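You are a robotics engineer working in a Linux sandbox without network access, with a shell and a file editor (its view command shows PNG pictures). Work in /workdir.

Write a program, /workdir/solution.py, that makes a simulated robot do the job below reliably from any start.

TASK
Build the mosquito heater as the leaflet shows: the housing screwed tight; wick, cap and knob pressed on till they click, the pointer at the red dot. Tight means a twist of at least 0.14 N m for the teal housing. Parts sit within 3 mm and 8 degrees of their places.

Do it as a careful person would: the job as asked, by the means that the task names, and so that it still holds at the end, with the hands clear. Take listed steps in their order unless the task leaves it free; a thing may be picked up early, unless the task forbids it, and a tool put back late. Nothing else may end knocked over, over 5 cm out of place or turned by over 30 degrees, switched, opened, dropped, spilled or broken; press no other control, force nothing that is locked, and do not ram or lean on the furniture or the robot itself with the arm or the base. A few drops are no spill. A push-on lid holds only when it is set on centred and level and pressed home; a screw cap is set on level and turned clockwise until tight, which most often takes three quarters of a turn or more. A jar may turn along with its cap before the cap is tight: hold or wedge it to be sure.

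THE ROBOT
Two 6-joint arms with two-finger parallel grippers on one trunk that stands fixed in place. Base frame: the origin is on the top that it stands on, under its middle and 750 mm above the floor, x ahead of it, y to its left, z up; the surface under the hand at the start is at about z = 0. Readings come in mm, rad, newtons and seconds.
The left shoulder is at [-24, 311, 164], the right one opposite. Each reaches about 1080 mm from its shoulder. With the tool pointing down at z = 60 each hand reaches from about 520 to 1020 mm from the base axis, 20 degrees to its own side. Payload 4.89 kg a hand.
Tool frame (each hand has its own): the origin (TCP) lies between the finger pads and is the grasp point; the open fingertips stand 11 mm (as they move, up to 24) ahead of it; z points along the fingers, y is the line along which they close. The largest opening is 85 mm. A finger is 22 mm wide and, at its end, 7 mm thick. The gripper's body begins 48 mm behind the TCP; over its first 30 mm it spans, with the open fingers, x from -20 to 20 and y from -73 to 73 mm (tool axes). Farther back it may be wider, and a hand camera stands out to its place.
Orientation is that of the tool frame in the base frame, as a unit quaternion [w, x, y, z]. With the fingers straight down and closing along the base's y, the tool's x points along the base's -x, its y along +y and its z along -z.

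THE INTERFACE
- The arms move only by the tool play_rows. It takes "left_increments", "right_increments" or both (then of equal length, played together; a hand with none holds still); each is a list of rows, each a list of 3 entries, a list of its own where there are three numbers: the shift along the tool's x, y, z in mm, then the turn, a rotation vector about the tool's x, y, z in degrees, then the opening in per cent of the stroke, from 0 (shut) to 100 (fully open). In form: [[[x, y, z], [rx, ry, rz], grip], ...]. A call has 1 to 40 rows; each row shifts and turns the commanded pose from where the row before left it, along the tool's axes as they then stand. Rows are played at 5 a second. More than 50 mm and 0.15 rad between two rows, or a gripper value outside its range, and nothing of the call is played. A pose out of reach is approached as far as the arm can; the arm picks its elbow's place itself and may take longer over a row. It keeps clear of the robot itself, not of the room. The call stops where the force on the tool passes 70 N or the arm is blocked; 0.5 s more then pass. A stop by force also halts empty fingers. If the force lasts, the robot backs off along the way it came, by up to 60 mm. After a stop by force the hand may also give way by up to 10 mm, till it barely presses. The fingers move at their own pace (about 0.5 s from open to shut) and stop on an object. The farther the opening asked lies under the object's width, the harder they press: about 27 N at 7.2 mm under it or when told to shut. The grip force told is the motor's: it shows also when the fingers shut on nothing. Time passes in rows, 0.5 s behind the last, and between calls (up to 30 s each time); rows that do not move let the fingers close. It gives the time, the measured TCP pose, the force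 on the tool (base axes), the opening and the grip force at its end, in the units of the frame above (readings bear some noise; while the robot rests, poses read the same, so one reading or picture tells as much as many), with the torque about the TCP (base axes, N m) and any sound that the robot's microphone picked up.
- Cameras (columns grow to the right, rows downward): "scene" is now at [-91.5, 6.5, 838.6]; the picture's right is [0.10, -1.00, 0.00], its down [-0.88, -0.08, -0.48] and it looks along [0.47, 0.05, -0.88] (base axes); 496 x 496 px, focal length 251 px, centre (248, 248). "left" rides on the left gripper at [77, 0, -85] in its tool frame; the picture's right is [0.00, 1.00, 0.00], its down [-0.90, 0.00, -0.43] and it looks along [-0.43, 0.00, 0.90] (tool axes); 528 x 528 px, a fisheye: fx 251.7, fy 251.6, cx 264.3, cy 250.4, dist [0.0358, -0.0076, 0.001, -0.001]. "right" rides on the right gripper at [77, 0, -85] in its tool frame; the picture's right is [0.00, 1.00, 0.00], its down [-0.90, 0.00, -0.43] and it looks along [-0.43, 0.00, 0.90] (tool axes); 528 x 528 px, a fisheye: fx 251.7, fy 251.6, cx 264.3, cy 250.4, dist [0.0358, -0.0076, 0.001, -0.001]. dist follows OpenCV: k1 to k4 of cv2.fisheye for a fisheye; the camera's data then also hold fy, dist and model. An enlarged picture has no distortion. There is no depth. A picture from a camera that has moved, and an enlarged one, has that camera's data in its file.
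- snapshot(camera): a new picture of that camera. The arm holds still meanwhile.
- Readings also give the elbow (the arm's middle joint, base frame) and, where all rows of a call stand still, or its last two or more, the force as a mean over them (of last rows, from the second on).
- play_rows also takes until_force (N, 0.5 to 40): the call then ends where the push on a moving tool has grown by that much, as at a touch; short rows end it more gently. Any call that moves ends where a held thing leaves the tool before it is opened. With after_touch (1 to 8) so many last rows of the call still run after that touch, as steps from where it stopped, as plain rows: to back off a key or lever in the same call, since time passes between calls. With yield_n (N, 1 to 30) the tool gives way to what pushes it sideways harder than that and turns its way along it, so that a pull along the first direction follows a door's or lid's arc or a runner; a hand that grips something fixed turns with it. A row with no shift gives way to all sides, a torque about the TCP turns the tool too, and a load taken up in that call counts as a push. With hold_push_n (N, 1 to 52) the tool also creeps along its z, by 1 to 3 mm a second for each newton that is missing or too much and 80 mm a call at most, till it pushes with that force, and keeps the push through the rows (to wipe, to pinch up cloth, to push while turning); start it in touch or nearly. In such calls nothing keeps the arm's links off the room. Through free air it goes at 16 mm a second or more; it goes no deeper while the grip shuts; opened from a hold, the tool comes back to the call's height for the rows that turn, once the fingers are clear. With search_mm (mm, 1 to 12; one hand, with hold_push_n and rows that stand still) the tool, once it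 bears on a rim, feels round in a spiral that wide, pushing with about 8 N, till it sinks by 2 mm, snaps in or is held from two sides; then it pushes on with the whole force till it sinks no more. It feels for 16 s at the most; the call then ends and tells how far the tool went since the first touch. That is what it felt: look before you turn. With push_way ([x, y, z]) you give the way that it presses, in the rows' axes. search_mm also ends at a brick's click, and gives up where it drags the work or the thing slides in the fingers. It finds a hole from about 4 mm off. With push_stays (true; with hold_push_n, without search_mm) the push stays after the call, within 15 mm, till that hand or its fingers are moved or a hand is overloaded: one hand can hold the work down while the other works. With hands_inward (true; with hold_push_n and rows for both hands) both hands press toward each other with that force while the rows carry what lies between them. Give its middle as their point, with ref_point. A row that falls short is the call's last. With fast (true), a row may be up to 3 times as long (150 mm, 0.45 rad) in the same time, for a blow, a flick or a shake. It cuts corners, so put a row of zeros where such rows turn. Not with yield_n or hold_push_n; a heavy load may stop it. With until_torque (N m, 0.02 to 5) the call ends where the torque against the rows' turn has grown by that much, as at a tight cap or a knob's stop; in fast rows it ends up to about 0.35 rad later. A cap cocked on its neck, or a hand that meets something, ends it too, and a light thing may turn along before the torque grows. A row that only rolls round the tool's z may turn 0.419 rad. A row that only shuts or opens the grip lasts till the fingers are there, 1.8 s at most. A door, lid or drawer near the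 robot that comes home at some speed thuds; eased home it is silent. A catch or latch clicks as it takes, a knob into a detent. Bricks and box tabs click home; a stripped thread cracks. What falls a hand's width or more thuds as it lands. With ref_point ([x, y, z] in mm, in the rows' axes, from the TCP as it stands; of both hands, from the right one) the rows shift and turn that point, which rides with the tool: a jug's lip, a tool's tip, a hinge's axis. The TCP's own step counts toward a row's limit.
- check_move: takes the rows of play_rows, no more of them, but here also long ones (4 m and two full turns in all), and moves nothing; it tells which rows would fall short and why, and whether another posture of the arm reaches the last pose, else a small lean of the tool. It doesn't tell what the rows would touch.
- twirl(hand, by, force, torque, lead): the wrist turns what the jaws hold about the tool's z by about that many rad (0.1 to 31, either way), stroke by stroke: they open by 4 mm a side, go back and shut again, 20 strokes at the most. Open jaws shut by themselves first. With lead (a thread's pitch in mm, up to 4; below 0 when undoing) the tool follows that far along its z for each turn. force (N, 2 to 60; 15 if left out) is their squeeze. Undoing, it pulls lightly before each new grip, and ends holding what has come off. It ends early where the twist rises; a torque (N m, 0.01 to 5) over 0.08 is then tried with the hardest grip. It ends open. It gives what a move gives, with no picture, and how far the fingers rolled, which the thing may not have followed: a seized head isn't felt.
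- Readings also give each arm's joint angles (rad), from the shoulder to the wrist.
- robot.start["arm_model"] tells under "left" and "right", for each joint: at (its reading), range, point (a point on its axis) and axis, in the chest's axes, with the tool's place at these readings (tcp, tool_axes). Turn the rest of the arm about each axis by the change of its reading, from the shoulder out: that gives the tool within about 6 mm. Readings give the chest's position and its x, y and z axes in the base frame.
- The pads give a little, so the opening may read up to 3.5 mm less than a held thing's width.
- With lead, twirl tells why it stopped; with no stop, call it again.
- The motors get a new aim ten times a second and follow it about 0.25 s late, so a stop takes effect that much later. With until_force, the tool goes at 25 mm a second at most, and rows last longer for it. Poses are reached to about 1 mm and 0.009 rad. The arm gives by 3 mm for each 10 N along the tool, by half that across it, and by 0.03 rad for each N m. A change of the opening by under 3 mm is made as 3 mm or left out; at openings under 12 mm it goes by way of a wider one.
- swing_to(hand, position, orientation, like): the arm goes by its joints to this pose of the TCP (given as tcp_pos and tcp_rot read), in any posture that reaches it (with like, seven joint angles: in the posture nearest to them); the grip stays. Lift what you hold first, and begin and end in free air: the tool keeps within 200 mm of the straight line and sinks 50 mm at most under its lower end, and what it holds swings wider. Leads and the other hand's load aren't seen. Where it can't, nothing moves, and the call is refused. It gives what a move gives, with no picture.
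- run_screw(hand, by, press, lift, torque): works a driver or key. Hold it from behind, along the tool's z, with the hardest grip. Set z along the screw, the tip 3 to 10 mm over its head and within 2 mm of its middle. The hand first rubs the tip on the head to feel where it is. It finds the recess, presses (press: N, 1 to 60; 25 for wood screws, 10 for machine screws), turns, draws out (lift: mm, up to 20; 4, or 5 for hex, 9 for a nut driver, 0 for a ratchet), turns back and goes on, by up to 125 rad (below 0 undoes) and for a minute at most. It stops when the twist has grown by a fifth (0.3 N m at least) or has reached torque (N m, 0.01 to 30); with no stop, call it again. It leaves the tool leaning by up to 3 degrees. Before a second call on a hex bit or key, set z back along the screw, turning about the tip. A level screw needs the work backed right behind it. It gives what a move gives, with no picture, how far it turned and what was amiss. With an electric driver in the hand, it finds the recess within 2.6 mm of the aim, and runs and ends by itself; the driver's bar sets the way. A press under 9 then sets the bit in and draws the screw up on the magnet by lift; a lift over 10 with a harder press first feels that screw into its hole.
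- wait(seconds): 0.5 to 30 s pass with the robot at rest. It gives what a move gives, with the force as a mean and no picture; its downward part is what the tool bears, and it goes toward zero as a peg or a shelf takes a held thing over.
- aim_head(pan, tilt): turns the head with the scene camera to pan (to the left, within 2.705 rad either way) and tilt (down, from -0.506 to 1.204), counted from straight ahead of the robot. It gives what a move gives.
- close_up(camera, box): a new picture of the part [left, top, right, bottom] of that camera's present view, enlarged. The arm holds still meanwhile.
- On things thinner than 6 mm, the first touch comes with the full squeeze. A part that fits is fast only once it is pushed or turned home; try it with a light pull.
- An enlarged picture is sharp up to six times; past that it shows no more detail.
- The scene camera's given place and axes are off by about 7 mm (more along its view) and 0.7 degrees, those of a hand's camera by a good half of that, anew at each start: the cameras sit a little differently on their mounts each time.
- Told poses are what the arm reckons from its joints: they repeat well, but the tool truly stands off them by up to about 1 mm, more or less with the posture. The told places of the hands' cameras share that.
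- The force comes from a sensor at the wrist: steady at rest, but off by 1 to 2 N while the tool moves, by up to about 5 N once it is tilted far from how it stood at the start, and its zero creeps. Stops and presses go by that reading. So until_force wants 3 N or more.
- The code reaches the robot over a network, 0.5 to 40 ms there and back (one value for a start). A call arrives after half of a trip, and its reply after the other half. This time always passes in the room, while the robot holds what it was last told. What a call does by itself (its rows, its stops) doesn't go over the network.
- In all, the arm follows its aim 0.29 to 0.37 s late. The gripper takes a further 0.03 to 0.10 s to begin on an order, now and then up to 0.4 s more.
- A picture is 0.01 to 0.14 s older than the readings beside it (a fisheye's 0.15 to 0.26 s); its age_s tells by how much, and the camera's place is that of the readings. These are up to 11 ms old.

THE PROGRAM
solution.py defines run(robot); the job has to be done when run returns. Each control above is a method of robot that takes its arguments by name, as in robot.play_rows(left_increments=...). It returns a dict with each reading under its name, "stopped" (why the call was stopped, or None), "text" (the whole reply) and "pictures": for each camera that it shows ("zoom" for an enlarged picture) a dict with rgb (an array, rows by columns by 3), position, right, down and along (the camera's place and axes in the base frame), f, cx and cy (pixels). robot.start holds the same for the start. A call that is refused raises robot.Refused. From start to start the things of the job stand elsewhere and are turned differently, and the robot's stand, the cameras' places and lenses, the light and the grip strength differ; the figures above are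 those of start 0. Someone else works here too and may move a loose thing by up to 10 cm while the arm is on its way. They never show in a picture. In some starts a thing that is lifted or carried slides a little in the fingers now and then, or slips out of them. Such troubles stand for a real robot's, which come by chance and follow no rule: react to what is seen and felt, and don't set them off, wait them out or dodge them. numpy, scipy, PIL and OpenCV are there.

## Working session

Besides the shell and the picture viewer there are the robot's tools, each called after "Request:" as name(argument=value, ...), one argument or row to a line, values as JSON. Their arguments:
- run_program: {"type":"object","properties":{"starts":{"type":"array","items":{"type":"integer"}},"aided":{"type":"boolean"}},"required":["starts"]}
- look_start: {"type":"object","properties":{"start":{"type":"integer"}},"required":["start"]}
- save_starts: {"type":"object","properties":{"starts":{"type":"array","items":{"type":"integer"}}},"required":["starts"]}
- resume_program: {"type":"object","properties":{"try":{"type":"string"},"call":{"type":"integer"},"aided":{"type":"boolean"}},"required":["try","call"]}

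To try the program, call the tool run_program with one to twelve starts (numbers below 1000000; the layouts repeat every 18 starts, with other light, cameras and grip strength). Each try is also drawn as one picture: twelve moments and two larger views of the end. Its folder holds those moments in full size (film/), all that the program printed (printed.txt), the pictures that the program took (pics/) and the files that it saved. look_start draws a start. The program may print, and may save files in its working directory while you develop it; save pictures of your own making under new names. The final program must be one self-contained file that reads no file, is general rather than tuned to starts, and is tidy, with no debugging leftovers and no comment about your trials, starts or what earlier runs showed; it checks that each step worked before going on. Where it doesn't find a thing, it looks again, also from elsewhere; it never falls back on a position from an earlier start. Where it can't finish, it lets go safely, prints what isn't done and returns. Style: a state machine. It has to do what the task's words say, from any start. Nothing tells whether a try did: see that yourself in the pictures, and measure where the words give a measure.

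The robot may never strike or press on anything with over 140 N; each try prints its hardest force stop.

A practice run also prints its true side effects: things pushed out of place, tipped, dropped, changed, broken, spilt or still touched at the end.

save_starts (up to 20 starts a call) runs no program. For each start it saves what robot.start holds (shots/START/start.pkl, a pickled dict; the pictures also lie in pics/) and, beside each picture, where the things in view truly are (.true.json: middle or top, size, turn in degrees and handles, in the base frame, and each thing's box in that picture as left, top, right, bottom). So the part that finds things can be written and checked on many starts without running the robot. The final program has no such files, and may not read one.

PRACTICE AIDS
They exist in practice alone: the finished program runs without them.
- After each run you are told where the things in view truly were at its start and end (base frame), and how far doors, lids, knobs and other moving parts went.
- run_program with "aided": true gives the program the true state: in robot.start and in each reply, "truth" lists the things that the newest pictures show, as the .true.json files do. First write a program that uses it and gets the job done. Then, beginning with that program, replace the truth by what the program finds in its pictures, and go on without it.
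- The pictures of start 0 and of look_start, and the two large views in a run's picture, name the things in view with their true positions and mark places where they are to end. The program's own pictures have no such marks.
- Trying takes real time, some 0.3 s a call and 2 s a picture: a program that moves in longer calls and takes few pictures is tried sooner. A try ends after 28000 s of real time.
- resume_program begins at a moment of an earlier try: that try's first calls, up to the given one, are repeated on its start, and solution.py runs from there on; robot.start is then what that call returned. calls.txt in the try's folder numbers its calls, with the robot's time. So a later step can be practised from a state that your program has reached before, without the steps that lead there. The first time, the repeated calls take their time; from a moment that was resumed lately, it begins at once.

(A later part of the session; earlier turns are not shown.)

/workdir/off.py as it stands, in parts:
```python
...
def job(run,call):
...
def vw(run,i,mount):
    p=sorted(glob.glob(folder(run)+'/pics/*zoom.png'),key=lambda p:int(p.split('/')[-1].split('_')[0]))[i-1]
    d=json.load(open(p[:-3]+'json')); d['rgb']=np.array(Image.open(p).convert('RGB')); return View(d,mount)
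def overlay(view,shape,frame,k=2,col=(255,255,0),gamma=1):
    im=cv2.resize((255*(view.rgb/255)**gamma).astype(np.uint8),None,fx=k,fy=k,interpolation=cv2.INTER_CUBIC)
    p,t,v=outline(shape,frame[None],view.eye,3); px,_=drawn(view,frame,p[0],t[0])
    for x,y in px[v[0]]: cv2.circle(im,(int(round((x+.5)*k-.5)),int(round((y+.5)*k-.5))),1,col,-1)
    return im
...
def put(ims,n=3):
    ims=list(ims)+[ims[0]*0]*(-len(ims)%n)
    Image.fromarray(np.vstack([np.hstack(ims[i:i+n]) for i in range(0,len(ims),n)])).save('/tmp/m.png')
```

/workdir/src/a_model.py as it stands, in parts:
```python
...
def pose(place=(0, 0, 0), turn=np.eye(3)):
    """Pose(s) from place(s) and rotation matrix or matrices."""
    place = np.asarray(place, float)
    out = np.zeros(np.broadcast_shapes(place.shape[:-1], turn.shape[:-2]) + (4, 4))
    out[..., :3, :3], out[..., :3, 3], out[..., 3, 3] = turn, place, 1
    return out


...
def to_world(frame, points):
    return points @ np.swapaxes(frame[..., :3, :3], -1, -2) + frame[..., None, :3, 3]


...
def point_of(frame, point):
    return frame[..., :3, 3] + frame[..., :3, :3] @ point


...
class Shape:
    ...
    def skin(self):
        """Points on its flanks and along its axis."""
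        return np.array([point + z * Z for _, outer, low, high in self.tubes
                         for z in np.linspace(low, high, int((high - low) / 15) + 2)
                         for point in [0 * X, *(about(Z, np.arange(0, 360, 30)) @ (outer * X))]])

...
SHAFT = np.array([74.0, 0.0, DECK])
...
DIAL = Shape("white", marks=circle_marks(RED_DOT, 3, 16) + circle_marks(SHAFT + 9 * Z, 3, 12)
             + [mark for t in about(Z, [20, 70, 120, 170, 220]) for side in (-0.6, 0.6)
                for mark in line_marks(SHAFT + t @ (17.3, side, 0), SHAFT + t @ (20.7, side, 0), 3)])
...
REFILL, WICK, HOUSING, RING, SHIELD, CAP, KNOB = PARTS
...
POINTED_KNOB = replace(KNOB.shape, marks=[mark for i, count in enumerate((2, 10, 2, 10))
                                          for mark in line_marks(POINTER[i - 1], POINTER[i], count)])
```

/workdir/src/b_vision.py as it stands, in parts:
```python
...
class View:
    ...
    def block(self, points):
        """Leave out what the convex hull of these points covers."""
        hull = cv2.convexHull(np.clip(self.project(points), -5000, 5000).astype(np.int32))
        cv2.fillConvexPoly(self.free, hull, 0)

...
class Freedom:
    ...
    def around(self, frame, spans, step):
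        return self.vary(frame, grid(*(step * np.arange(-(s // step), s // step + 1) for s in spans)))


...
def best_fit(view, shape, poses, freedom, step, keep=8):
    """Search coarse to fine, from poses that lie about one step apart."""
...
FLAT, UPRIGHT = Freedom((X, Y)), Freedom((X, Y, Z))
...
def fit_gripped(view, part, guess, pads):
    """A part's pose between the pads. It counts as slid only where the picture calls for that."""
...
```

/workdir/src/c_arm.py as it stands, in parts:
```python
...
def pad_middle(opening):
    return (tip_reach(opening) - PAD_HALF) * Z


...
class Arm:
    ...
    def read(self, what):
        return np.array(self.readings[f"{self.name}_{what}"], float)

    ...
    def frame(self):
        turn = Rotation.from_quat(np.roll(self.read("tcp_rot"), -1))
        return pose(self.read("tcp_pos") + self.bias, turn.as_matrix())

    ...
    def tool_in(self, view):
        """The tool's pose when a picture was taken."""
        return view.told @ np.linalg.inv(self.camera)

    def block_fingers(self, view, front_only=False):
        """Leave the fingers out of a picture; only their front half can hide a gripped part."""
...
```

View /tmp/m.png

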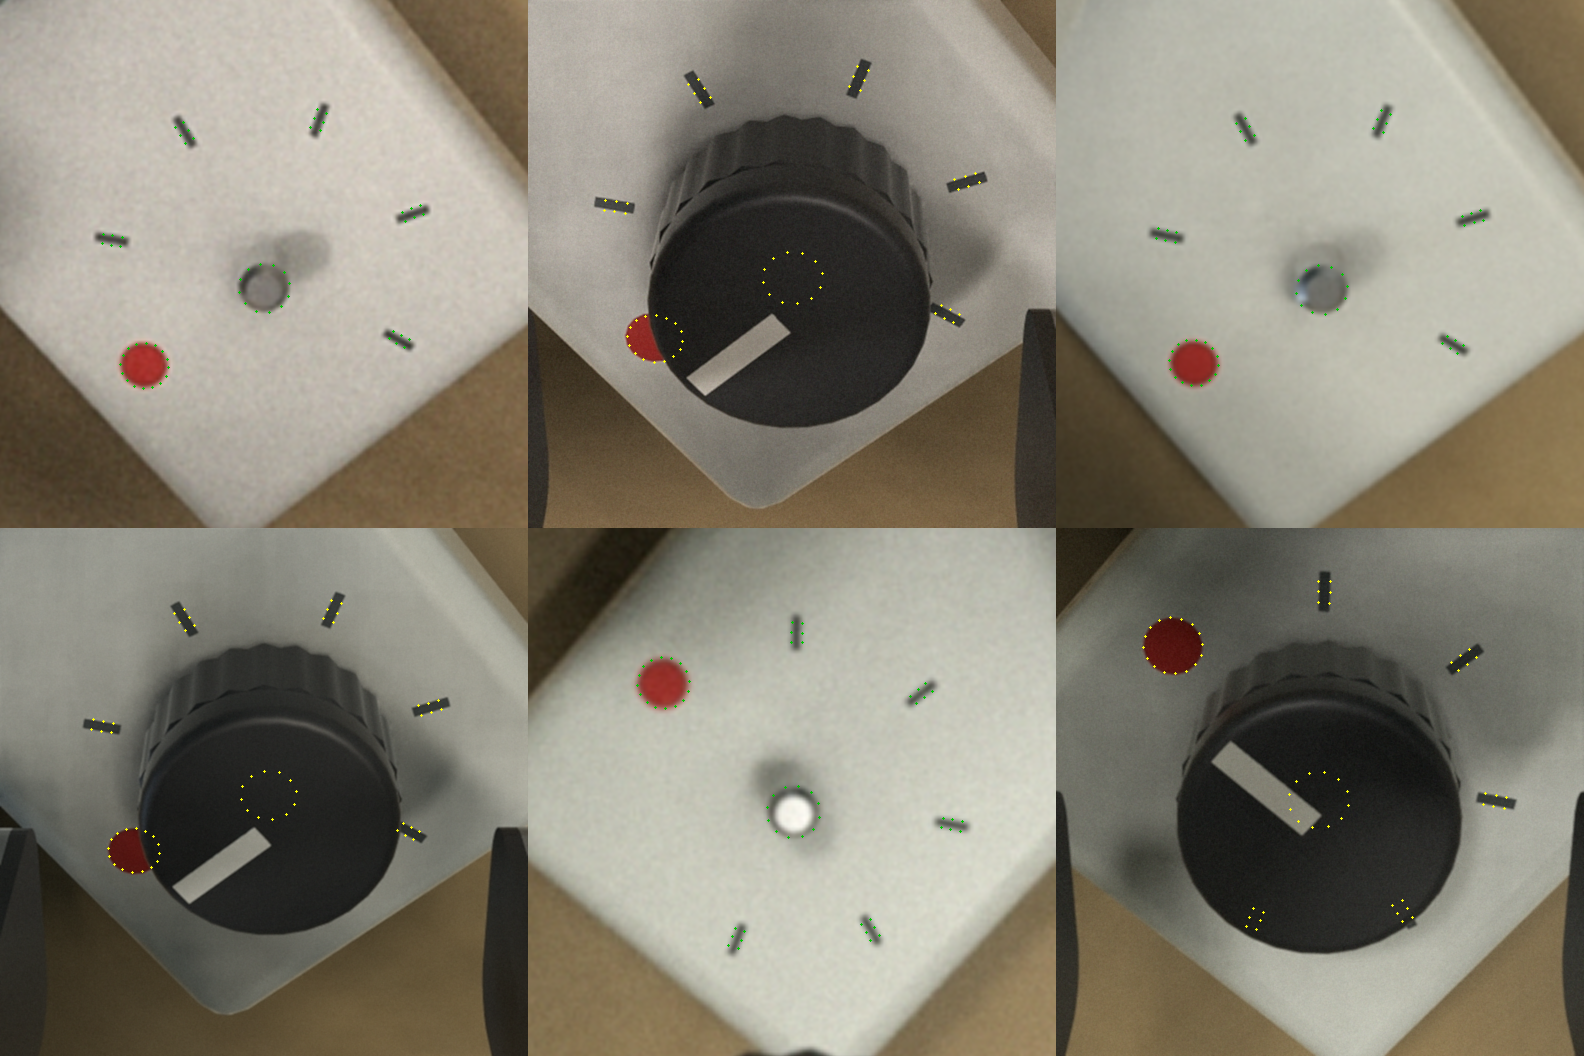

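```bash
cd /workdir && grep mount runs/016*/printed.txt; cat > /tmp/k.py <<'E'
exec(open('off.py').read())
R='016_start3'; j=job(R,274); ims=[]
for i,tcp in ((82,[123.7,-76.5,59.3]),(84,[125.4,-75.5,60.7]),(86,[122.9,-77.4,58.8]),(88,[123.4,-75.7,52.3])):
    v=vw(R,i,j.arm.mount); j.arm.readings['left_grip_width']=28; j.arm.block_fingers(v,True); tool=j.arm.tool_in(v)
    k=fit_gripped(v,KNOB,tool@j.held,tool@pose(pad_middle(28)))
    im=overlay(v,POINTED_KNOB,k.frame,1,gamma=0.6); ims.append(im)
    v.block(to_world(k.frame,KNOB.shape.skin())); j.arm.block_fingers(v)
    f=best_fit(v,DIAL,FLAT.around(j.scene.foot,(2,2),1),FLAT,1); print(i,'shaft',point_of(f.frame,SHAFT),'knob',k.frame[:3,3],'tool',tool[:3,3]-tcp-j.arm.bias)
put(ims,4)
E
python3 /tmp/k.py
```

```text
runs/016_start2/printed.txt:  mount [-3.15  1.32  6.75] [ 0.37 -0.22  0.09] cam [ 76.9   -0.12 -84.71] bias [ 1.2  -1.33  0.  ] [142.15  48.34   0.  ]
runs/016_start2/printed.txt:  #128 r [140.5, 50.4, 89.7] F [0.5, -4.4, 3.2] Tz -0.08 w 58.1 33.5 12 0.1 stopped in row 33 (right hand): the torque grew by the amount asked; the commanded pose is now the measured one
runs/016_start2/printed.txt:  mount [-0.4   0.58 -8.58] [ 0.17 -0.29  0.33] cam [ 76.88   0.03 -84.47] bias [0.91 0.95 0.  ] [140.75  53.     0.  ]
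runs/016_start3/printed.txt:  mount [1.77 4.25 3.61] [ 0.25 -0.14 -0.29] cam [ 76.92  -0.13 -84.67] bias [1.38 0.12 0.  ] [102.32  -2.27   0.  ]
runs/016_start3/printed.txt:  #145 r [136.0, -4.1, 89.2] F [0.7, -1.7, 1.8] Tz -0.06 w 57.2 26.8 12 0.1 stopped in row 32 (right hand): the torque grew by the amount asked; the commanded pose is now the measured one
runs/016_start3/printed.txt:  mount [4.44 2.25 0.75] [-0.24 -0.09 -0.36] cam [ 76.79  -0.01 -84.48] bias [-0.27  1.22  0.  ] [137.01  -1.91   0.  ]
runs/016_start7/printed.txt:  mount [2.23 0.11 3.59] [ 0.4  -0.14 -0.39] cam [ 76.8    0.05 -84.68] bias [-1.16 -0.91  0.  ] [123.3   23.83   0.  ]
runs/016_start7/printed.txt:  #140 r [130.4, 23.2, 89.8] F [1.1, -2.1, 0.0] Tz -0.02 w 58.0 31.8 12 0.1 stopped in row 33 (right hand): the torque grew by the amount asked; the commanded pose is now the measured one
runs/016_start7/printed.txt:  mount [0.61 3.96 5.67] [-0.09  0.03 -0.04] cam [ 76.66  -0.08 -84.4 ] bias [ 1.18 -1.02  0.  ] [131.73  23.24   0.  ]
82 shaft [123.66 -74.9   24.  ] knob [124.04 -74.91  32.33] tool [ 0.28  0.2  -0.07]
84 shaft [123.21 -75.11  24.  ] knob [125.06 -74.    33.9 ] tool [-0.13  0.12  0.09]
86 shaft [123.34 -74.97  24.  ] knob [123.17 -75.4   31.64] tool [ 0.24  0.33 -0.27]
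88 shaft [123.42 -74.47  24.  ] knob [123.46 -73.87  26.06] tool [-0.14  0.   -0.2 ]
```

```bash
cd /workdir && wc -l src/*.py && cat mk.sh && cat src/a_model.py
```

```text
  200 src/a_model.py
  357 src/b_vision.py
  267 src/c_arm.py
  235 src/d_scene.py
  569 src/e_job.py
   83 src/z_debug.py
 1711 total
#!/bin/bash
# mk.sh [run-folder call [extra.py]]: development build;  mk.sh final: clean build
if [ "$1" = final ]; then cat src/[a-e]_*.py > solution.py; else
cat src/[a-e]_*.py src/z_debug.py > solution.py
if [ -n "$2" ]; then python3 -c "import pickle;print('CALL=$2');print('BLOB=',repr(pickle.load(open('runs/$1/states.pkl','rb'))[$2]))" >> solution.py; fi
if [ -n "$3" ]; then cat $3 >> solution.py; fi
fi
python3 -c "import solution"
"""Builds the mosquito heater in the leaflet's order with two arms.

Things are found by fitting their outlines to pictures of the hand cameras,
which are first calibrated on the heater's foot. A state machine then takes
each part through: find, pick, carry, insert, fasten, inspect.
Lengths are in mm, angles in degrees, poses are 4 x 4 matrices in the base frame.
"""
import itertools
from dataclasses import dataclass, field, replace
from enum import Enum, auto

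import cv2
import numpy as np
from scipy.optimize import least_squares
from scipy.spatial.transform import Rotation

X, Y, Z = np.eye(3)


class Setback(Exception):
    """A step did not work out; the state machine decides how to go on."""


# ---------------------------------------------------------------- geometry

def pose(place=(0, 0, 0), turn=np.eye(3)):
    """Pose(s) from place(s) and rotation matrix or matrices."""
    place = np.asarray(place, float)
    out = np.zeros(np.broadcast_shapes(place.shape[:-1], turn.shape[:-2]) + (4, 4))
    out[..., :3, :3], out[..., :3, 3], out[..., 3, 3] = turn, place, 1
    return out


def about(axis, degrees):
    return Rotation.from_rotvec(np.multiply.outer(np.radians(degrees), axis)).as_matrix()


def shifted(frame, by):
    return pose(by) @ frame


def to_world(frame, points):
    return points @ np.swapaxes(frame[..., :3, :3], -1, -2) + frame[..., None, :3, 3]


def to_local(frame, points):
    return (points - frame[:3, 3]) @ frame[:3, :3]


def point_of(frame, point):
    return frame[..., :3, 3] + frame[..., :3, :3] @ point


def apart(a, b):
    """Level distance between points."""
    return np.linalg.norm(np.asarray(a)[..., :2] - np.asarray(b)[..., :2], axis=-1)


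def unit(vectors):
    return vectors / (np.linalg.norm(vectors, axis=-1, keepdims=True) + 1e-12)


def heading(vector):
    return float(np.degrees(np.arctan2(vector[1], vector[0])))


def lean(frame):
    """Angle between a frame's z and the vertical."""
    return float(np.degrees(np.arccos(np.clip(frame[2, 2], -1, 1))))


def wrapped(degrees):
    return (degrees + 180) % 360 - 180


def grid(*axes):
    return np.stack(np.meshgrid(*axes, indexing="ij"), -1).reshape(-1, len(axes))


# ------------------------------------------------------- the things' shapes

def line_marks(start, end, count):
    """Edge samples (point, tangent) along a straight line."""
    start, end = np.array(start, float), np.array(end, float)
    return [(start + (end - start) * (i + 0.5) / count, unit(end - start)) for i in range(count)]


def circle_marks(middle, radius, count):
    turns = about(Z, np.arange(count) * 360 / count)
    return [(np.add(middle, radius * t[:, 0]), t[:, 1]) for t in turns]


def square_marks(half, height, count):
    return [mark for t in about(Z, [0, 90, 180, 270])
            for mark in line_marks(t @ (half, -half, height), t @ (half, half, height), count)]


@dataclass
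class Shape:
    """A thing in its own frame: z along its axis, from its underside."""
    colour: str
    tubes: list = field(default_factory=list)   # (inner radius, outer radius, from z, to z)
    rims: list = field(default_factory=list)    # circular edges (radius, z)
    marks: list = field(default_factory=list)   # other edges (point, tangent)

    @property
    def radius(self):
        return max(tube[1] for tube in self.tubes)

    @property
    def height(self):
        return max(z for _, z in self.rims)

    @property
    def middle(self):
        return self.height / 2 * Z

    @property
    def reach(self):
        """Radius of the ball around its middle that holds it."""
        return float(np.hypot(self.radius, self.height / 2))

    def skin(self):
        """Points on its flanks and along its axis."""
        return np.array([point + z * Z for _, outer, low, high in self.tubes
                         for z in np.linspace(low, high, int((high - low) / 15) + 2)
                         for point in [0 * X, *(about(Z, np.arange(0, 360, 30)) @ (outer * X))]])

    def stacked(self, other, z):
        """This shape with another on its axis at height z."""
        return Shape(self.colour,
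                     self.tubes + [(a, b, z + low, z + high) for a, b, low, high in other.tubes],
                     self.rims + [(r, z + h) for r, h in other.rims], self.marks)


# The foot's frame has its origin under the collar and its x toward the dial.
DECK = 24.0
SHAFT = np.array([74.0, 0.0, DECK])
RED_DOT = SHAFT - 20 * Y
FOOT_MIDDLE = np.array([34.0, 0.0, DECK / 2])
FOOT_HALF = np.array([68.0, 30.0, DECK / 2])
DIAL = Shape("white", marks=circle_marks(RED_DOT, 3, 16) + circle_marks(SHAFT + 9 * Z, 3, 12)
             + [mark for t in about(Z, [20, 70, 120, 170, 220]) for side in (-0.6, 0.6)
                for mark in line_marks(SHAFT + t @ (17.3, side, 0), SHAFT + t @ (20.7, side, 0), 3)])
FOOT = replace(DIAL, tubes=[(20.8, 24.3, DECK, 36)], rims=[(20.8, 35.8), (21.6, 37), (23.6, 37), (24.3, 36)])

TRAY_HALF, TRAY_FLOOR, TRAY_RIM = 85.0, 5.0, 11.0
TRAY = Shape("grey", marks=square_marks(TRAY_HALF, TRAY_RIM, 12)
             + square_marks(TRAY_HALF - 4, TRAY_RIM, 6))
HOLDER_RADIUS, HOLDER_TOP, HOLDER_FLOOR = 14.0, 54.0, 8.0

# The leaflet's frame lies in the middle of its lower edge, with x toward its back.
LEAFLET_HALF, LEAFLET_LENGTH, LEAFLET_LEAN = 210.0, 297.0, about(Y, 27)
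LEAFLET = Shape("white", marks=line_marks(-LEAFLET_HALF * Y, LEAFLET_HALF * Y, 30)
                + [mark for y in (-LEAFLET_HALF, LEAFLET_HALF)
                   for mark in line_marks(y * Y, y * Y + LEAFLET_LEAN @ (100 * Z), 8)])


@dataclass(eq=False)
class Part:
    name: str
    shape: Shape
    width: float        # where it is gripped
    tips: float         # height on the part that the fingertips reach down to
    entry: float = 0    # height of its underside over the table where it starts to engage,
    rest: float = 0     # where it comes to rest,
    seat: float = 0     # and where it is home
    fastening: str = ""


PARTS = [
    Part("refill", Shape("yellow", [(0, 20.2, 0, 38), (0, 15, 38, 44), (4.1, 9, 46, 56)],
                         [(20.1, 0.5), (20.2, 17), (20.2, 29), (9, 46), (9, 56), (5.1, 56), (4.1, 55)]),
         width=40.4, tips=18, entry=37, rest=24, seat=24),
    Part("wick", Shape("dark", [(0, 3.5, 0, 46), (0, 7.5, 46, 55), (0, 3.5, 55, 79)],
                       [(3.4, 0.8), (7.5, 45.8), (7.1, 55), (3.5, 55), (3.5, 79), (2.5, 80)]),
         width=7, tips=57, entry=80, rest=35, seat=34, fastening="press"),
    Part("housing", Shape("teal", [(25, 29, 0, 70.5), (4.35, 25.3, 70.5, 73.5)],
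                          [(29, 0), (25.5, 0), (29, 70.5), (25.3, 70.5), (25.3, 73.5), (24.3, 74.5),
                           (5.35, 74.5), (4.35, 73.5)]),
         width=58, tips=46, entry=44, rest=30.5, seat=24.5, fastening="screw"),
    Part("ring", Shape("clay", [(4.35, 11, 0, 15)],
                       [(11, 0), (5.35, 0), (4.35, 1), (11, 15), (10, 16), (5.35, 16), (4.35, 15)]),
         width=22, tips=3, entry=114, rest=99, seat=99),
    Part("shield", Shape("grey", [(11.8, 14.85, 0, 17.2)],
                         [(14.85, 0), (12.6, 0), (11.8, 0.8), (14.85, 17.6), (14.45, 18), (12.6, 18),
                          (11.8, 17.2)]),
         width=29.7, tips=3, entry=115, rest=99, seat=99),
    Part("cap", Shape("white", [(25.5, 29.1, 0, 26), (8, 27.5, 26, 27.5)],
                      [(29.1, 0), (26, 0), (27.55, 27.5), (8, 30)]),
         width=58, tips=6, entry=99, rest=96.5, seat=95, fastening="press"),
    Part("knob", Shape("dark", [(0, 13.85, 0, 10), (0, 13.6, 10, 14.5)], [(13.85, 0), (13.6, 14.5)]),
         width=28, tips=3, entry=33, rest=25.5, seat=24, fastening="press"),
]
REFILL, WICK, HOUSING, RING, SHIELD, CAP, KNOB = PARTS
COLLAR = Part("collar", FOOT, width=48.6, tips=DECK + 3)

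POINTER = [(0.85, -1.45, 16.1), (12.2, -1.45, 16.1), (12.2, 1.45, 16.1), (0.85, 1.45, 16.1)]
POINTED_KNOB = replace(KNOB.shape, marks=[mark for i, count in enumerate((2, 10, 2, 10))
                                          for mark in line_marks(POINTER[i - 1], POINTER[i], count)])
```

```bash
cd /workdir && cat src/b_vision.py
```

```text
# ------------------------------------------------------------------ vision

class View:
    """An enlarged picture of a hand camera, with the camera's mounting error taken out."""

    def __init__(self, picture, mount):
        axes = np.column_stack([picture[k] for k in ("right", "down", "along")])
        self.told = pose(picture["position"], Rotation.from_matrix(axes).as_matrix())
        self.mount = mount
        self.focal = picture["f"]
        self.centre = np.array([picture["cx"], picture["cy"]]) - 0.5
        self.rgb = np.asarray(picture["rgb"], np.float32)
        self.tone = np.sqrt(self.rgb + 4)
        self.free = np.ones(self.rgb.shape[:2], np.float32)
        self._edges, self._colours = {}, {}

    @property
    def camera(self):
        return self.told @ self.mount

    @property
    def eye(self):
        return self.camera[:3, 3]

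    def project(self, points):
        local = to_local(self.camera, points)
        return self.centre + self.focal * local[..., :2] / np.maximum(local[..., 2:], 1)

    def scale(self, point):
        """Pixels per mm at a point."""
        return self.focal / max(to_local(self.camera, point)[2], 30)

    def block(self, points):
        """Leave out what the convex hull of these points covers."""
        hull = cv2.convexHull(np.clip(self.project(points), -5000, 5000).astype(np.int32))
        cv2.fillConvexPoly(self.free, hull, 0)

    @staticmethod
    def sample(image, pixels):
        flat = pixels.reshape(-1, 2).astype(np.float32)
        rows = np.resize(flat, (len(flat) // 4096 + 1, min(len(flat), 4096), 2))
        values = cv2.remap(image, rows, None, cv2.INTER_LINEAR).reshape((-1,) + image.shape[2:])
        return values[:len(flat)].reshape(pixels.shape[:-1] + image.shape[2:])

    def edges(self, blur):
        """Saturating edge strength, as a vector at twice the gradient's angle."""
        level = max(round(2 * np.log2(blur)), 0)
        if level not in self._edges:
            sigma = 2 ** (level / 2)
            smooth = cv2.GaussianBlur(self.tone, (0, 0), sigma) * sigma / 8
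            gx, gy = cv2.Sobel(smooth, -1, 1, 0), cv2.Sobel(smooth, -1, 0, 1)
            xx, yy, xy = (gx * gx).sum(2), (gy * gy).sum(2), (gx * gy).sum(2)
            size = np.sqrt(xx + yy + 1e-9)
            self._edges[level] = np.dstack([xx - yy, 2 * xy]) / (size * (size + 0.35))[..., None]
        return self._edges[level]

    def colour(self, name):
        """Mask of a colour class; the tests are loose, for the light varies."""
        if not self._colours:
            smooth = cv2.GaussianBlur(self.rgb, (0, 0), 1) + 3
            r, g, b = np.moveaxis(smooth, 2, 0)
            grey = smooth.max(2) < 1.45 * smooth.min(2)
            masks = {
                "yellow": (b < 0.36 * g) & (r > 0.95 * g) & (r < 1.7 * g),
                "teal": (g > 1.35 * r) & (b > 1.25 * r),
                "clay": (r > 1.5 * g) & (b > 0.45 * g),
                "red": (r > 1.7 * g) & (b > 0.7 * g),
                "grey": grey,
                "white": grey & (g > 0.75 * np.median(g)),
                "dark": grey & (g < 1.1 * np.median(g)),
            }
            self._colours = {key: mask.astype(np.float32) for key, mask in masks.items()}
        return self._colours[name]

    def shows(self, name, points):
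        return self.sample(self.colour(name), self.project(points))


def hidden_by(tubes, points, eye):
    """Which points lie behind the tubes as seen from eye, all in the tubes' frame."""
    way = eye - points
    rise = np.where(np.abs(way[..., 2]) < 1e-6, 1e-6, way[..., 2])
    a = (way[..., :2] ** 2).sum(-1) + 1e-9
    b = (way[..., :2] * points[..., :2]).sum(-1)
    c = (points[..., :2] ** 2).sum(-1)
    hidden = np.zeros(a.shape, bool)
    for inner, outer, low, high in tubes:
        t0, t1 = (low + 0.1 - points[..., 2]) / rise, (high - 0.1 - points[..., 2]) / rise
        t0, t1 = np.maximum(np.minimum(t0, t1), 0), np.minimum(np.maximum(t0, t1), 1)
        near, first, last = (c + t * (2 * b + a * t) for t in (np.clip(-b / a, t0, t1), t0, t1))
        hidden |= (t1 > t0) & (near < (outer - 0.2) ** 2) & (np.maximum(first, last) > (inner + 0.2) ** 2)
    return hidden


def outline(shape, poses, eye, density=1.0):
    """Edge points, tangents and their visibility for each pose of a shape."""
    marks = list(shape.marks)
    for radius, z in shape.rims:
        marks += circle_marks((0, 0, z), radius, int(density * (10 + 0.8 * radius)))
    marks = np.broadcast_to(np.array(marks, np.float32), (len(poses), len(marks), 2, 3))
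    points, tangents = [marks[:, :, 0]], [marks[:, :, 1]]
    eyes = np.einsum("ni,nij->nj", eye - poses[:, :3, 3], poses[:, :3, :3]).astype(np.float32)
    bearing, distance = np.arctan2(eyes[:, 1], eyes[:, 0]), np.hypot(eyes[:, 0], eyes[:, 1])
    for (_, radius, low, high), side in itertools.product(shape.tubes, (-1, 1)):
        angle = (bearing + side * np.arccos(radius / np.maximum(distance, radius)))[:, None]
        z = np.linspace(low, high, int(density * (high - low) / 5) + 2, dtype=np.float32)[1:-1]
        flank = np.stack(np.broadcast_arrays(radius * np.cos(angle), radius * np.sin(angle), z), -1)
        points.append(flank)
        tangents.append(np.broadcast_to(Z, flank.shape))
    points, tangents = np.concatenate(points, 1), np.concatenate(tangents, 1)
    visible = ~hidden_by(shape.tubes, points, eyes[:, None])
    return points, tangents, visible


def drawn(view, poses, points, tangents):
    """Pixels and edge normals of outline points."""
    pixels = view.project(to_world(poses, points))
    along = unit(view.project(to_world(poses, points + 0.1 * tangents)) - pixels)
    return pixels, along[..., ::-1] * (1, -1)


def likeness(view, shape, poses, blur):
    """How well the picture's edges, blurred by so many pixels, follow the outline at each pose."""
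    scores = []
    for batch in np.array_split(poses, len(poses) // 1500 + 1):
        points, tangents, visible = outline(shape, batch, view.eye)
        pixels, normals = drawn(view, batch, points, tangents)
        seen = visible * view.sample(view.free, pixels)
        edge = view.sample(view.edges(blur), pixels)
        nx, ny = normals[..., 0], normals[..., 1]
        match = edge[..., 0] * (nx * nx - ny * ny) + edge[..., 1] * 2 * nx * ny
        scores.append((match * seen).sum(1) / (0.7 * seen.sum(1) + 0.3 * visible.sum(1) + 1))
    return np.concatenate(scores)


def colour_share(view, shape, poses):
    """Share of a round shape's surface that shows its colour, for each pose."""
    points = np.array([((inner + 3 * outer) / 4 * np.cos(a), (inner + 3 * outer) / 4 * np.sin(a), z)
                       for inner, outer, low, high in shape.tubes
                       for z in (0.7 * low + 0.3 * high, high - 1) for a in np.arange(5) * 0.4 * np.pi])
    return view.shows(shape.colour, to_world(poses, points)).mean(1)


@dataclass
class Freedom:
    """The ways in which a pose may vary, each counted in mm."""
    shifts: tuple
    turns: tuple = ()
    pivot: tuple = (0, 0, 0)    # in the thing's frame
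    lever: float = 30.0         # turns count as the travel at this distance

    def __len__(self):
        return len(self.shifts) + len(self.turns)

    def vary(self, frame, amounts):
        amounts, count = np.atleast_2d(amounts), len(self.shifts)
        turn = Rotation.from_rotvec(
            amounts[:, count:] @ np.reshape(self.turns, (-1, 3)) / self.lever).as_matrix() @ frame[:3, :3]
        pivot = frame[:3, :3] @ self.pivot + frame[:3, 3]
        return pose(pivot + amounts[:, :count] @ np.array(self.shifts) - turn @ self.pivot, turn)

    def around(self, frame, spans, step):
        return self.vary(frame, grid(*(step * np.arange(-(s // step), s // step + 1) for s in spans)))


@dataclass
class Fit:
    """A pose found in a picture, with the edge points that bear it out."""
    frame: np.ndarray
    score: float = 0.0      # likeness at the finest scale
    support: float = 0.0    # share of the outline that lies on an edge
    points: np.ndarray = None
    pixels: np.ndarray = None
    normals: np.ndarray = None

    @property
    def evidence(self):
        """Grows with the length of outline that matches, so that unlike poses can be compared."""
        return (self.score - 0.2) * len(self.points) / self.support if self.support else -np.inf

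    def convinces(self, score=0.33, support=0.65):
        return self.score >= score and self.support >= support

    def misses(self, view, frame):
        """Distance in pixels of each edge point from its outline at this pose."""
        return ((view.project(to_world(frame, self.points)) - self.pixels) * self.normals).sum(-1)


def nearest_edges(view, shape, frame, window):
    """Pair the outline with the edges within a window (pixels) of it."""
    points, tangents, visible = (v[0] for v in outline(shape, frame[None], view.eye, 2.0))
    pixels, normals = drawn(view, frame, points, tangents)
    seen = visible & (view.sample(view.free, pixels) > 0.9)
    points, pixels, normals = points[seen], pixels[seen], normals[seen]
    if len(points) < 12:
        return Fit(frame, 0, 0, points, pixels, normals)
    offsets = 0.5 * np.arange(-int(2 * window) - 3, int(2 * window) + 4)
    across = pixels[:, None] + offsets[:, None] * normals[:, None]
    sideways = (normals[:, ::-1] * (1, -1))[:, None]
    smooth = cv2.GaussianBlur(view.tone, (0, 0), 0.8)
    profile = np.mean([view.sample(smooth, across + s * sideways) for s in (-2, -1, 0, 1, 2)], 0)
    slope = np.linalg.norm(profile[:, 2:] - profile[:, :-2], axis=-1)
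    before, here, after, offsets = slope[:, :-2], slope[:, 1:-1], slope[:, 2:], offsets[2:-2]
    peaks = (here >= before) & (here > after) & (here > 0.12)
    best = np.arange(len(here)), (peaks * np.sqrt(here) * np.exp(-(offsets / window) ** 2)).argmax(1)
    bend = np.minimum(before[best] - 2 * here[best] + after[best], -1e-6)
    offset = offsets[best[1]] + 0.25 * (before[best] - after[best]) / bend
    found = peaks[best]
    return Fit(frame, 0, found.sum() / max(seen.sum(), 0.3 * visible.sum()), points[found],
               (pixels + offset[:, None] * normals)[found], normals[found])


def polish(view, shape, frame, freedom):
    """Draw a nearly right pose onto the picture's edges."""
    scale = view.scale(frame[:3, 3])
    for window in (0.7, 0.5, 0.35, 0.35):
        fit = nearest_edges(view, shape, frame, max(window * scale, 1.2))
        if len(fit.points) < 12:
            return Fit(frame)
        miss = fit.misses(view, frame) / scale
        slopes = (fit.misses(view, freedom.vary(frame, 0.01 * np.eye(len(freedom)))) / scale - miss) / 0.01
        weighted = slopes / (1 + (miss / max(0.15, 0.5 / scale)) ** 2)
        step = np.linalg.solve(weighted @ slopes.T + 0.02 * np.eye(len(freedom)), -weighted @ miss)
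        frame = freedom.vary(frame, step)[0]
    fit.frame, fit.score = frame, float(likeness(view, shape, frame[None], 0.25 * scale)[0])
    return fit


def best_of(fits):
    return max(fits, key=lambda fit: fit.evidence)


def best_fit(view, shape, poses, freedom, step, keep=8):
    """Search coarse to fine, from poses that lie about one step apart."""
    if not len(poses):
        return Fit(pose())
    scale = view.scale(poses[:, :3, 3].mean(0))
    neighbours = grid(*[(-1, 0, 1)] * len(freedom))
    while True:
        scores = likeness(view, shape, poses, 0.5 * step * scale)
        ranked = poses[np.argsort(-scores)[:50 * keep]]
        if step * scale < 0.8 or step < 0.3:
            return best_of(polish(view, shape, frame, freedom) for frame in ranked[:2])
        kept = []
        while len(ranked) and len(kept) < keep:
            kept.append(ranked[0])
            gap = np.abs((ranked - ranked[0]) * (freedom.lever, freedom.lever, freedom.lever, 1))
            ranked = ranked[gap.max((1, 2)) > 0.9 * step]
        step *= 0.6
        poses = np.concatenate([freedom.vary(frame, step * neighbours) for frame in kept])


def places_near(middle, radius, step):
    """Points on the table's top around a middle."""
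    span = np.arange(-radius, radius + step / 2, step)
    places = grid(span, span, [0.0])
    return places[apart(places, 0 * X) <= radius] + (*middle[:2], 0)


DEPTH_STRIDE = 4    # a shift along the line of sight shows so much less than one across it
FLAT, UPRIGHT = Freedom((X, Y)), Freedom((X, Y, Z))
FOOT_FREEDOM = Freedom((X, Y), (Z,), FOOT_MIDDLE, 40)


def find_foot(view, shape, near, radius, calibrated):
    """Look for the foot, starting from its red dot. An uncalibrated camera sees it at a wrong height."""
    poses, turns = [], about(Z, np.arange(0, 360, 2))
    for z in [0] if calibrated else range(-24, 25, 8):
        dots = places_near(near, radius, 2) + (DECK + z) * Z
        for dot in dots[view.shows("red", dots) > 0.5]:
            if view.shows("grey", dot + turns[::20] @ (6 * X)).mean() > 0.6:
                poses.extend(pose(dot - turns @ RED_DOT, turns))
    freedom = FOOT_FREEDOM if calibrated else replace(FOOT_FREEDOM, shifts=UPRIGHT.shifts)
    return best_fit(view, shape, np.array(poses), freedom, 2)


def find_tray(view, near):
    places = places_near(near, 110, 4)
    floor = grid([-50, 0, 50], [-50, 0, 50], [TRAY_FLOOR])
    places = places[view.shows("grey", places[:, None] + floor).mean(1) > 0.5]
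    poses = pose(places[:, None], about(Z, np.arange(-45, 45, 3))).reshape(-1, 4, 4)
    return best_fit(view, TRAY, poses, Freedom((X, Y), (Z,), lever=TRAY_HALF), 4)


def find_leaflet(view, near):
    poses = pose(places_near(near, 120, 5)[:, None], about(Z, np.arange(-16, 17, 2))).reshape(-1, 4, 4)
    edge = grid([0], np.linspace(-0.9, 0.9, 9) * LEAFLET_HALF, [0])
    paper, before = (view.shows("grey", to_world(poses, edge + x * X)).mean(1) for x in (12, -12))
    contrast = paper - before
    return best_fit(view, LEAFLET, poses[contrast >= contrast.max() - 0.4],
                    Freedom((X, Y), (Z,), lever=0.7 * LEAFLET_HALF), 5)


STANDING, LYING, UPSIDE_DOWN = 0, 90, 180


def resting(shape, places, way):
    """Poses of a round shape that rests in one of the three ways with its middle over the places."""
    turns = about(Z, np.arange(0, 360, 150 / shape.reach) if way == LYING else [0]) @ about(Y, way)
    lift = shape.radius if way == LYING else shape.height / 2
    return pose(places[:, None] + lift * Z - turns @ shape.middle, turns).reshape(-1, 4, 4)


def with_pointer(view, fit, freedom):
    """A knob's fit turned so that its x lies along the white pointer; void where there is none."""
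    angles = np.arange(0, 360, 1.0)
    spokes = to_world(fit.frame @ pose(turn=about(Z, angles)), grid(np.arange(5, 11.5), [-1, 1], [16]))
    light = view.sample(view.rgb, view.project(spokes)).mean((1, 2))
    if light.max() <= 1.4 * np.median(light):
        return Fit(fit.frame)
    frame = fit.frame @ pose(turn=about(Z, angles[light.argmax()]))
    return polish(view, POINTED_KNOB, frame, replace(freedom, turns=(*freedom.turns, frame[:3, 2])))


def is_part(part, fit, surely=False):
    """The wick is thin and dark, so its edges are fainter than those of the other parts."""
    if part is WICK:
        return fit.convinces(0.33, 0.62) if surely else fit.convinces(0.24, 0.55)
    return fit.convinces(0.47, 0.84) if surely else fit.convinces()


def fit_loose(view, part, guess, spans):
    """A loose part's pose within spans (x, y, z) of a guess; it may lean on something.

    With no span in z it keeps the guess's height, unless the picture speaks against that.
    """
    shape, poses = part.shape, UPRIGHT.around(guess, spans, 1.5)
    fit, freedom = best_fit(view, shape, poses, UPRIGHT, 1.5), UPRIGHT
    if not spans[2] and abs((fit.frame - guess)[2, 3]) < 2.5:
        fit, freedom = best_fit(view, shape, poses, FLAT, 1.5), FLAT
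    on_end = not 1 < lean(guess) < 179
    if not (on_end and is_part(part, fit, surely=True)):
        free = Freedom((X, Y, Z), tuple(guess[:3, :2].T), shape.middle, shape.reach)
        leaning = best_fit(view, shape, poses, free, 2.5, keep=4)
        if leaning.score > fit.score + (0.08 if on_end else 0):
            fit, freedom = leaning, free
    return with_pointer(view, fit, freedom) if part is KNOB and lean(fit.frame) < 45 else fit


def fit_gripped(view, part, guess, pads):
    """A part's pose between the pads. It counts as slid only where the picture calls for that."""
    x, y, z = pads[:3, :3].T
    pointed = part is KNOB and guess[:3, 2] @ z < -0.85
    shape = POINTED_KNOB if pointed else part.shape
    swivel = Freedom((x, y), (y,), to_local(guess, pads[:3, 3]), shape.reach)
    ray = unit(point_of(guess, shape.middle) - view.eye)
    slide = Freedom((np.cross(y, ray), y, DEPTH_STRIDE * ray))
    both = Freedom(slide.shifts, (y,), shape.middle, shape.reach)
    fit, freedom = polish(view, shape, guess, swivel), swivel
    drift = np.linalg.norm(to_local(pads, point_of(fit.frame, swivel.pivot))[::2])
    bar, step = fit.score if drift < 0.7 else fit.score - 0.05, 0.5 + shape.reach / 40
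    for wider, spans, handicap in ((slide, (14, 0, 4), 0.02), (swivel, (0, 0, 0.7 * shape.reach), 0.03),
                                   (both, (18, 0, 5, 0.6 * shape.reach), 0.05)):
        slid = best_fit(view, shape, wider.around(guess, spans, step), wider, step)
        if slid.score - handicap > bar:
            fit, freedom, bar = slid, wider, slid.score - handicap
    return with_pointer(view, fit, freedom) if pointed else fit
```

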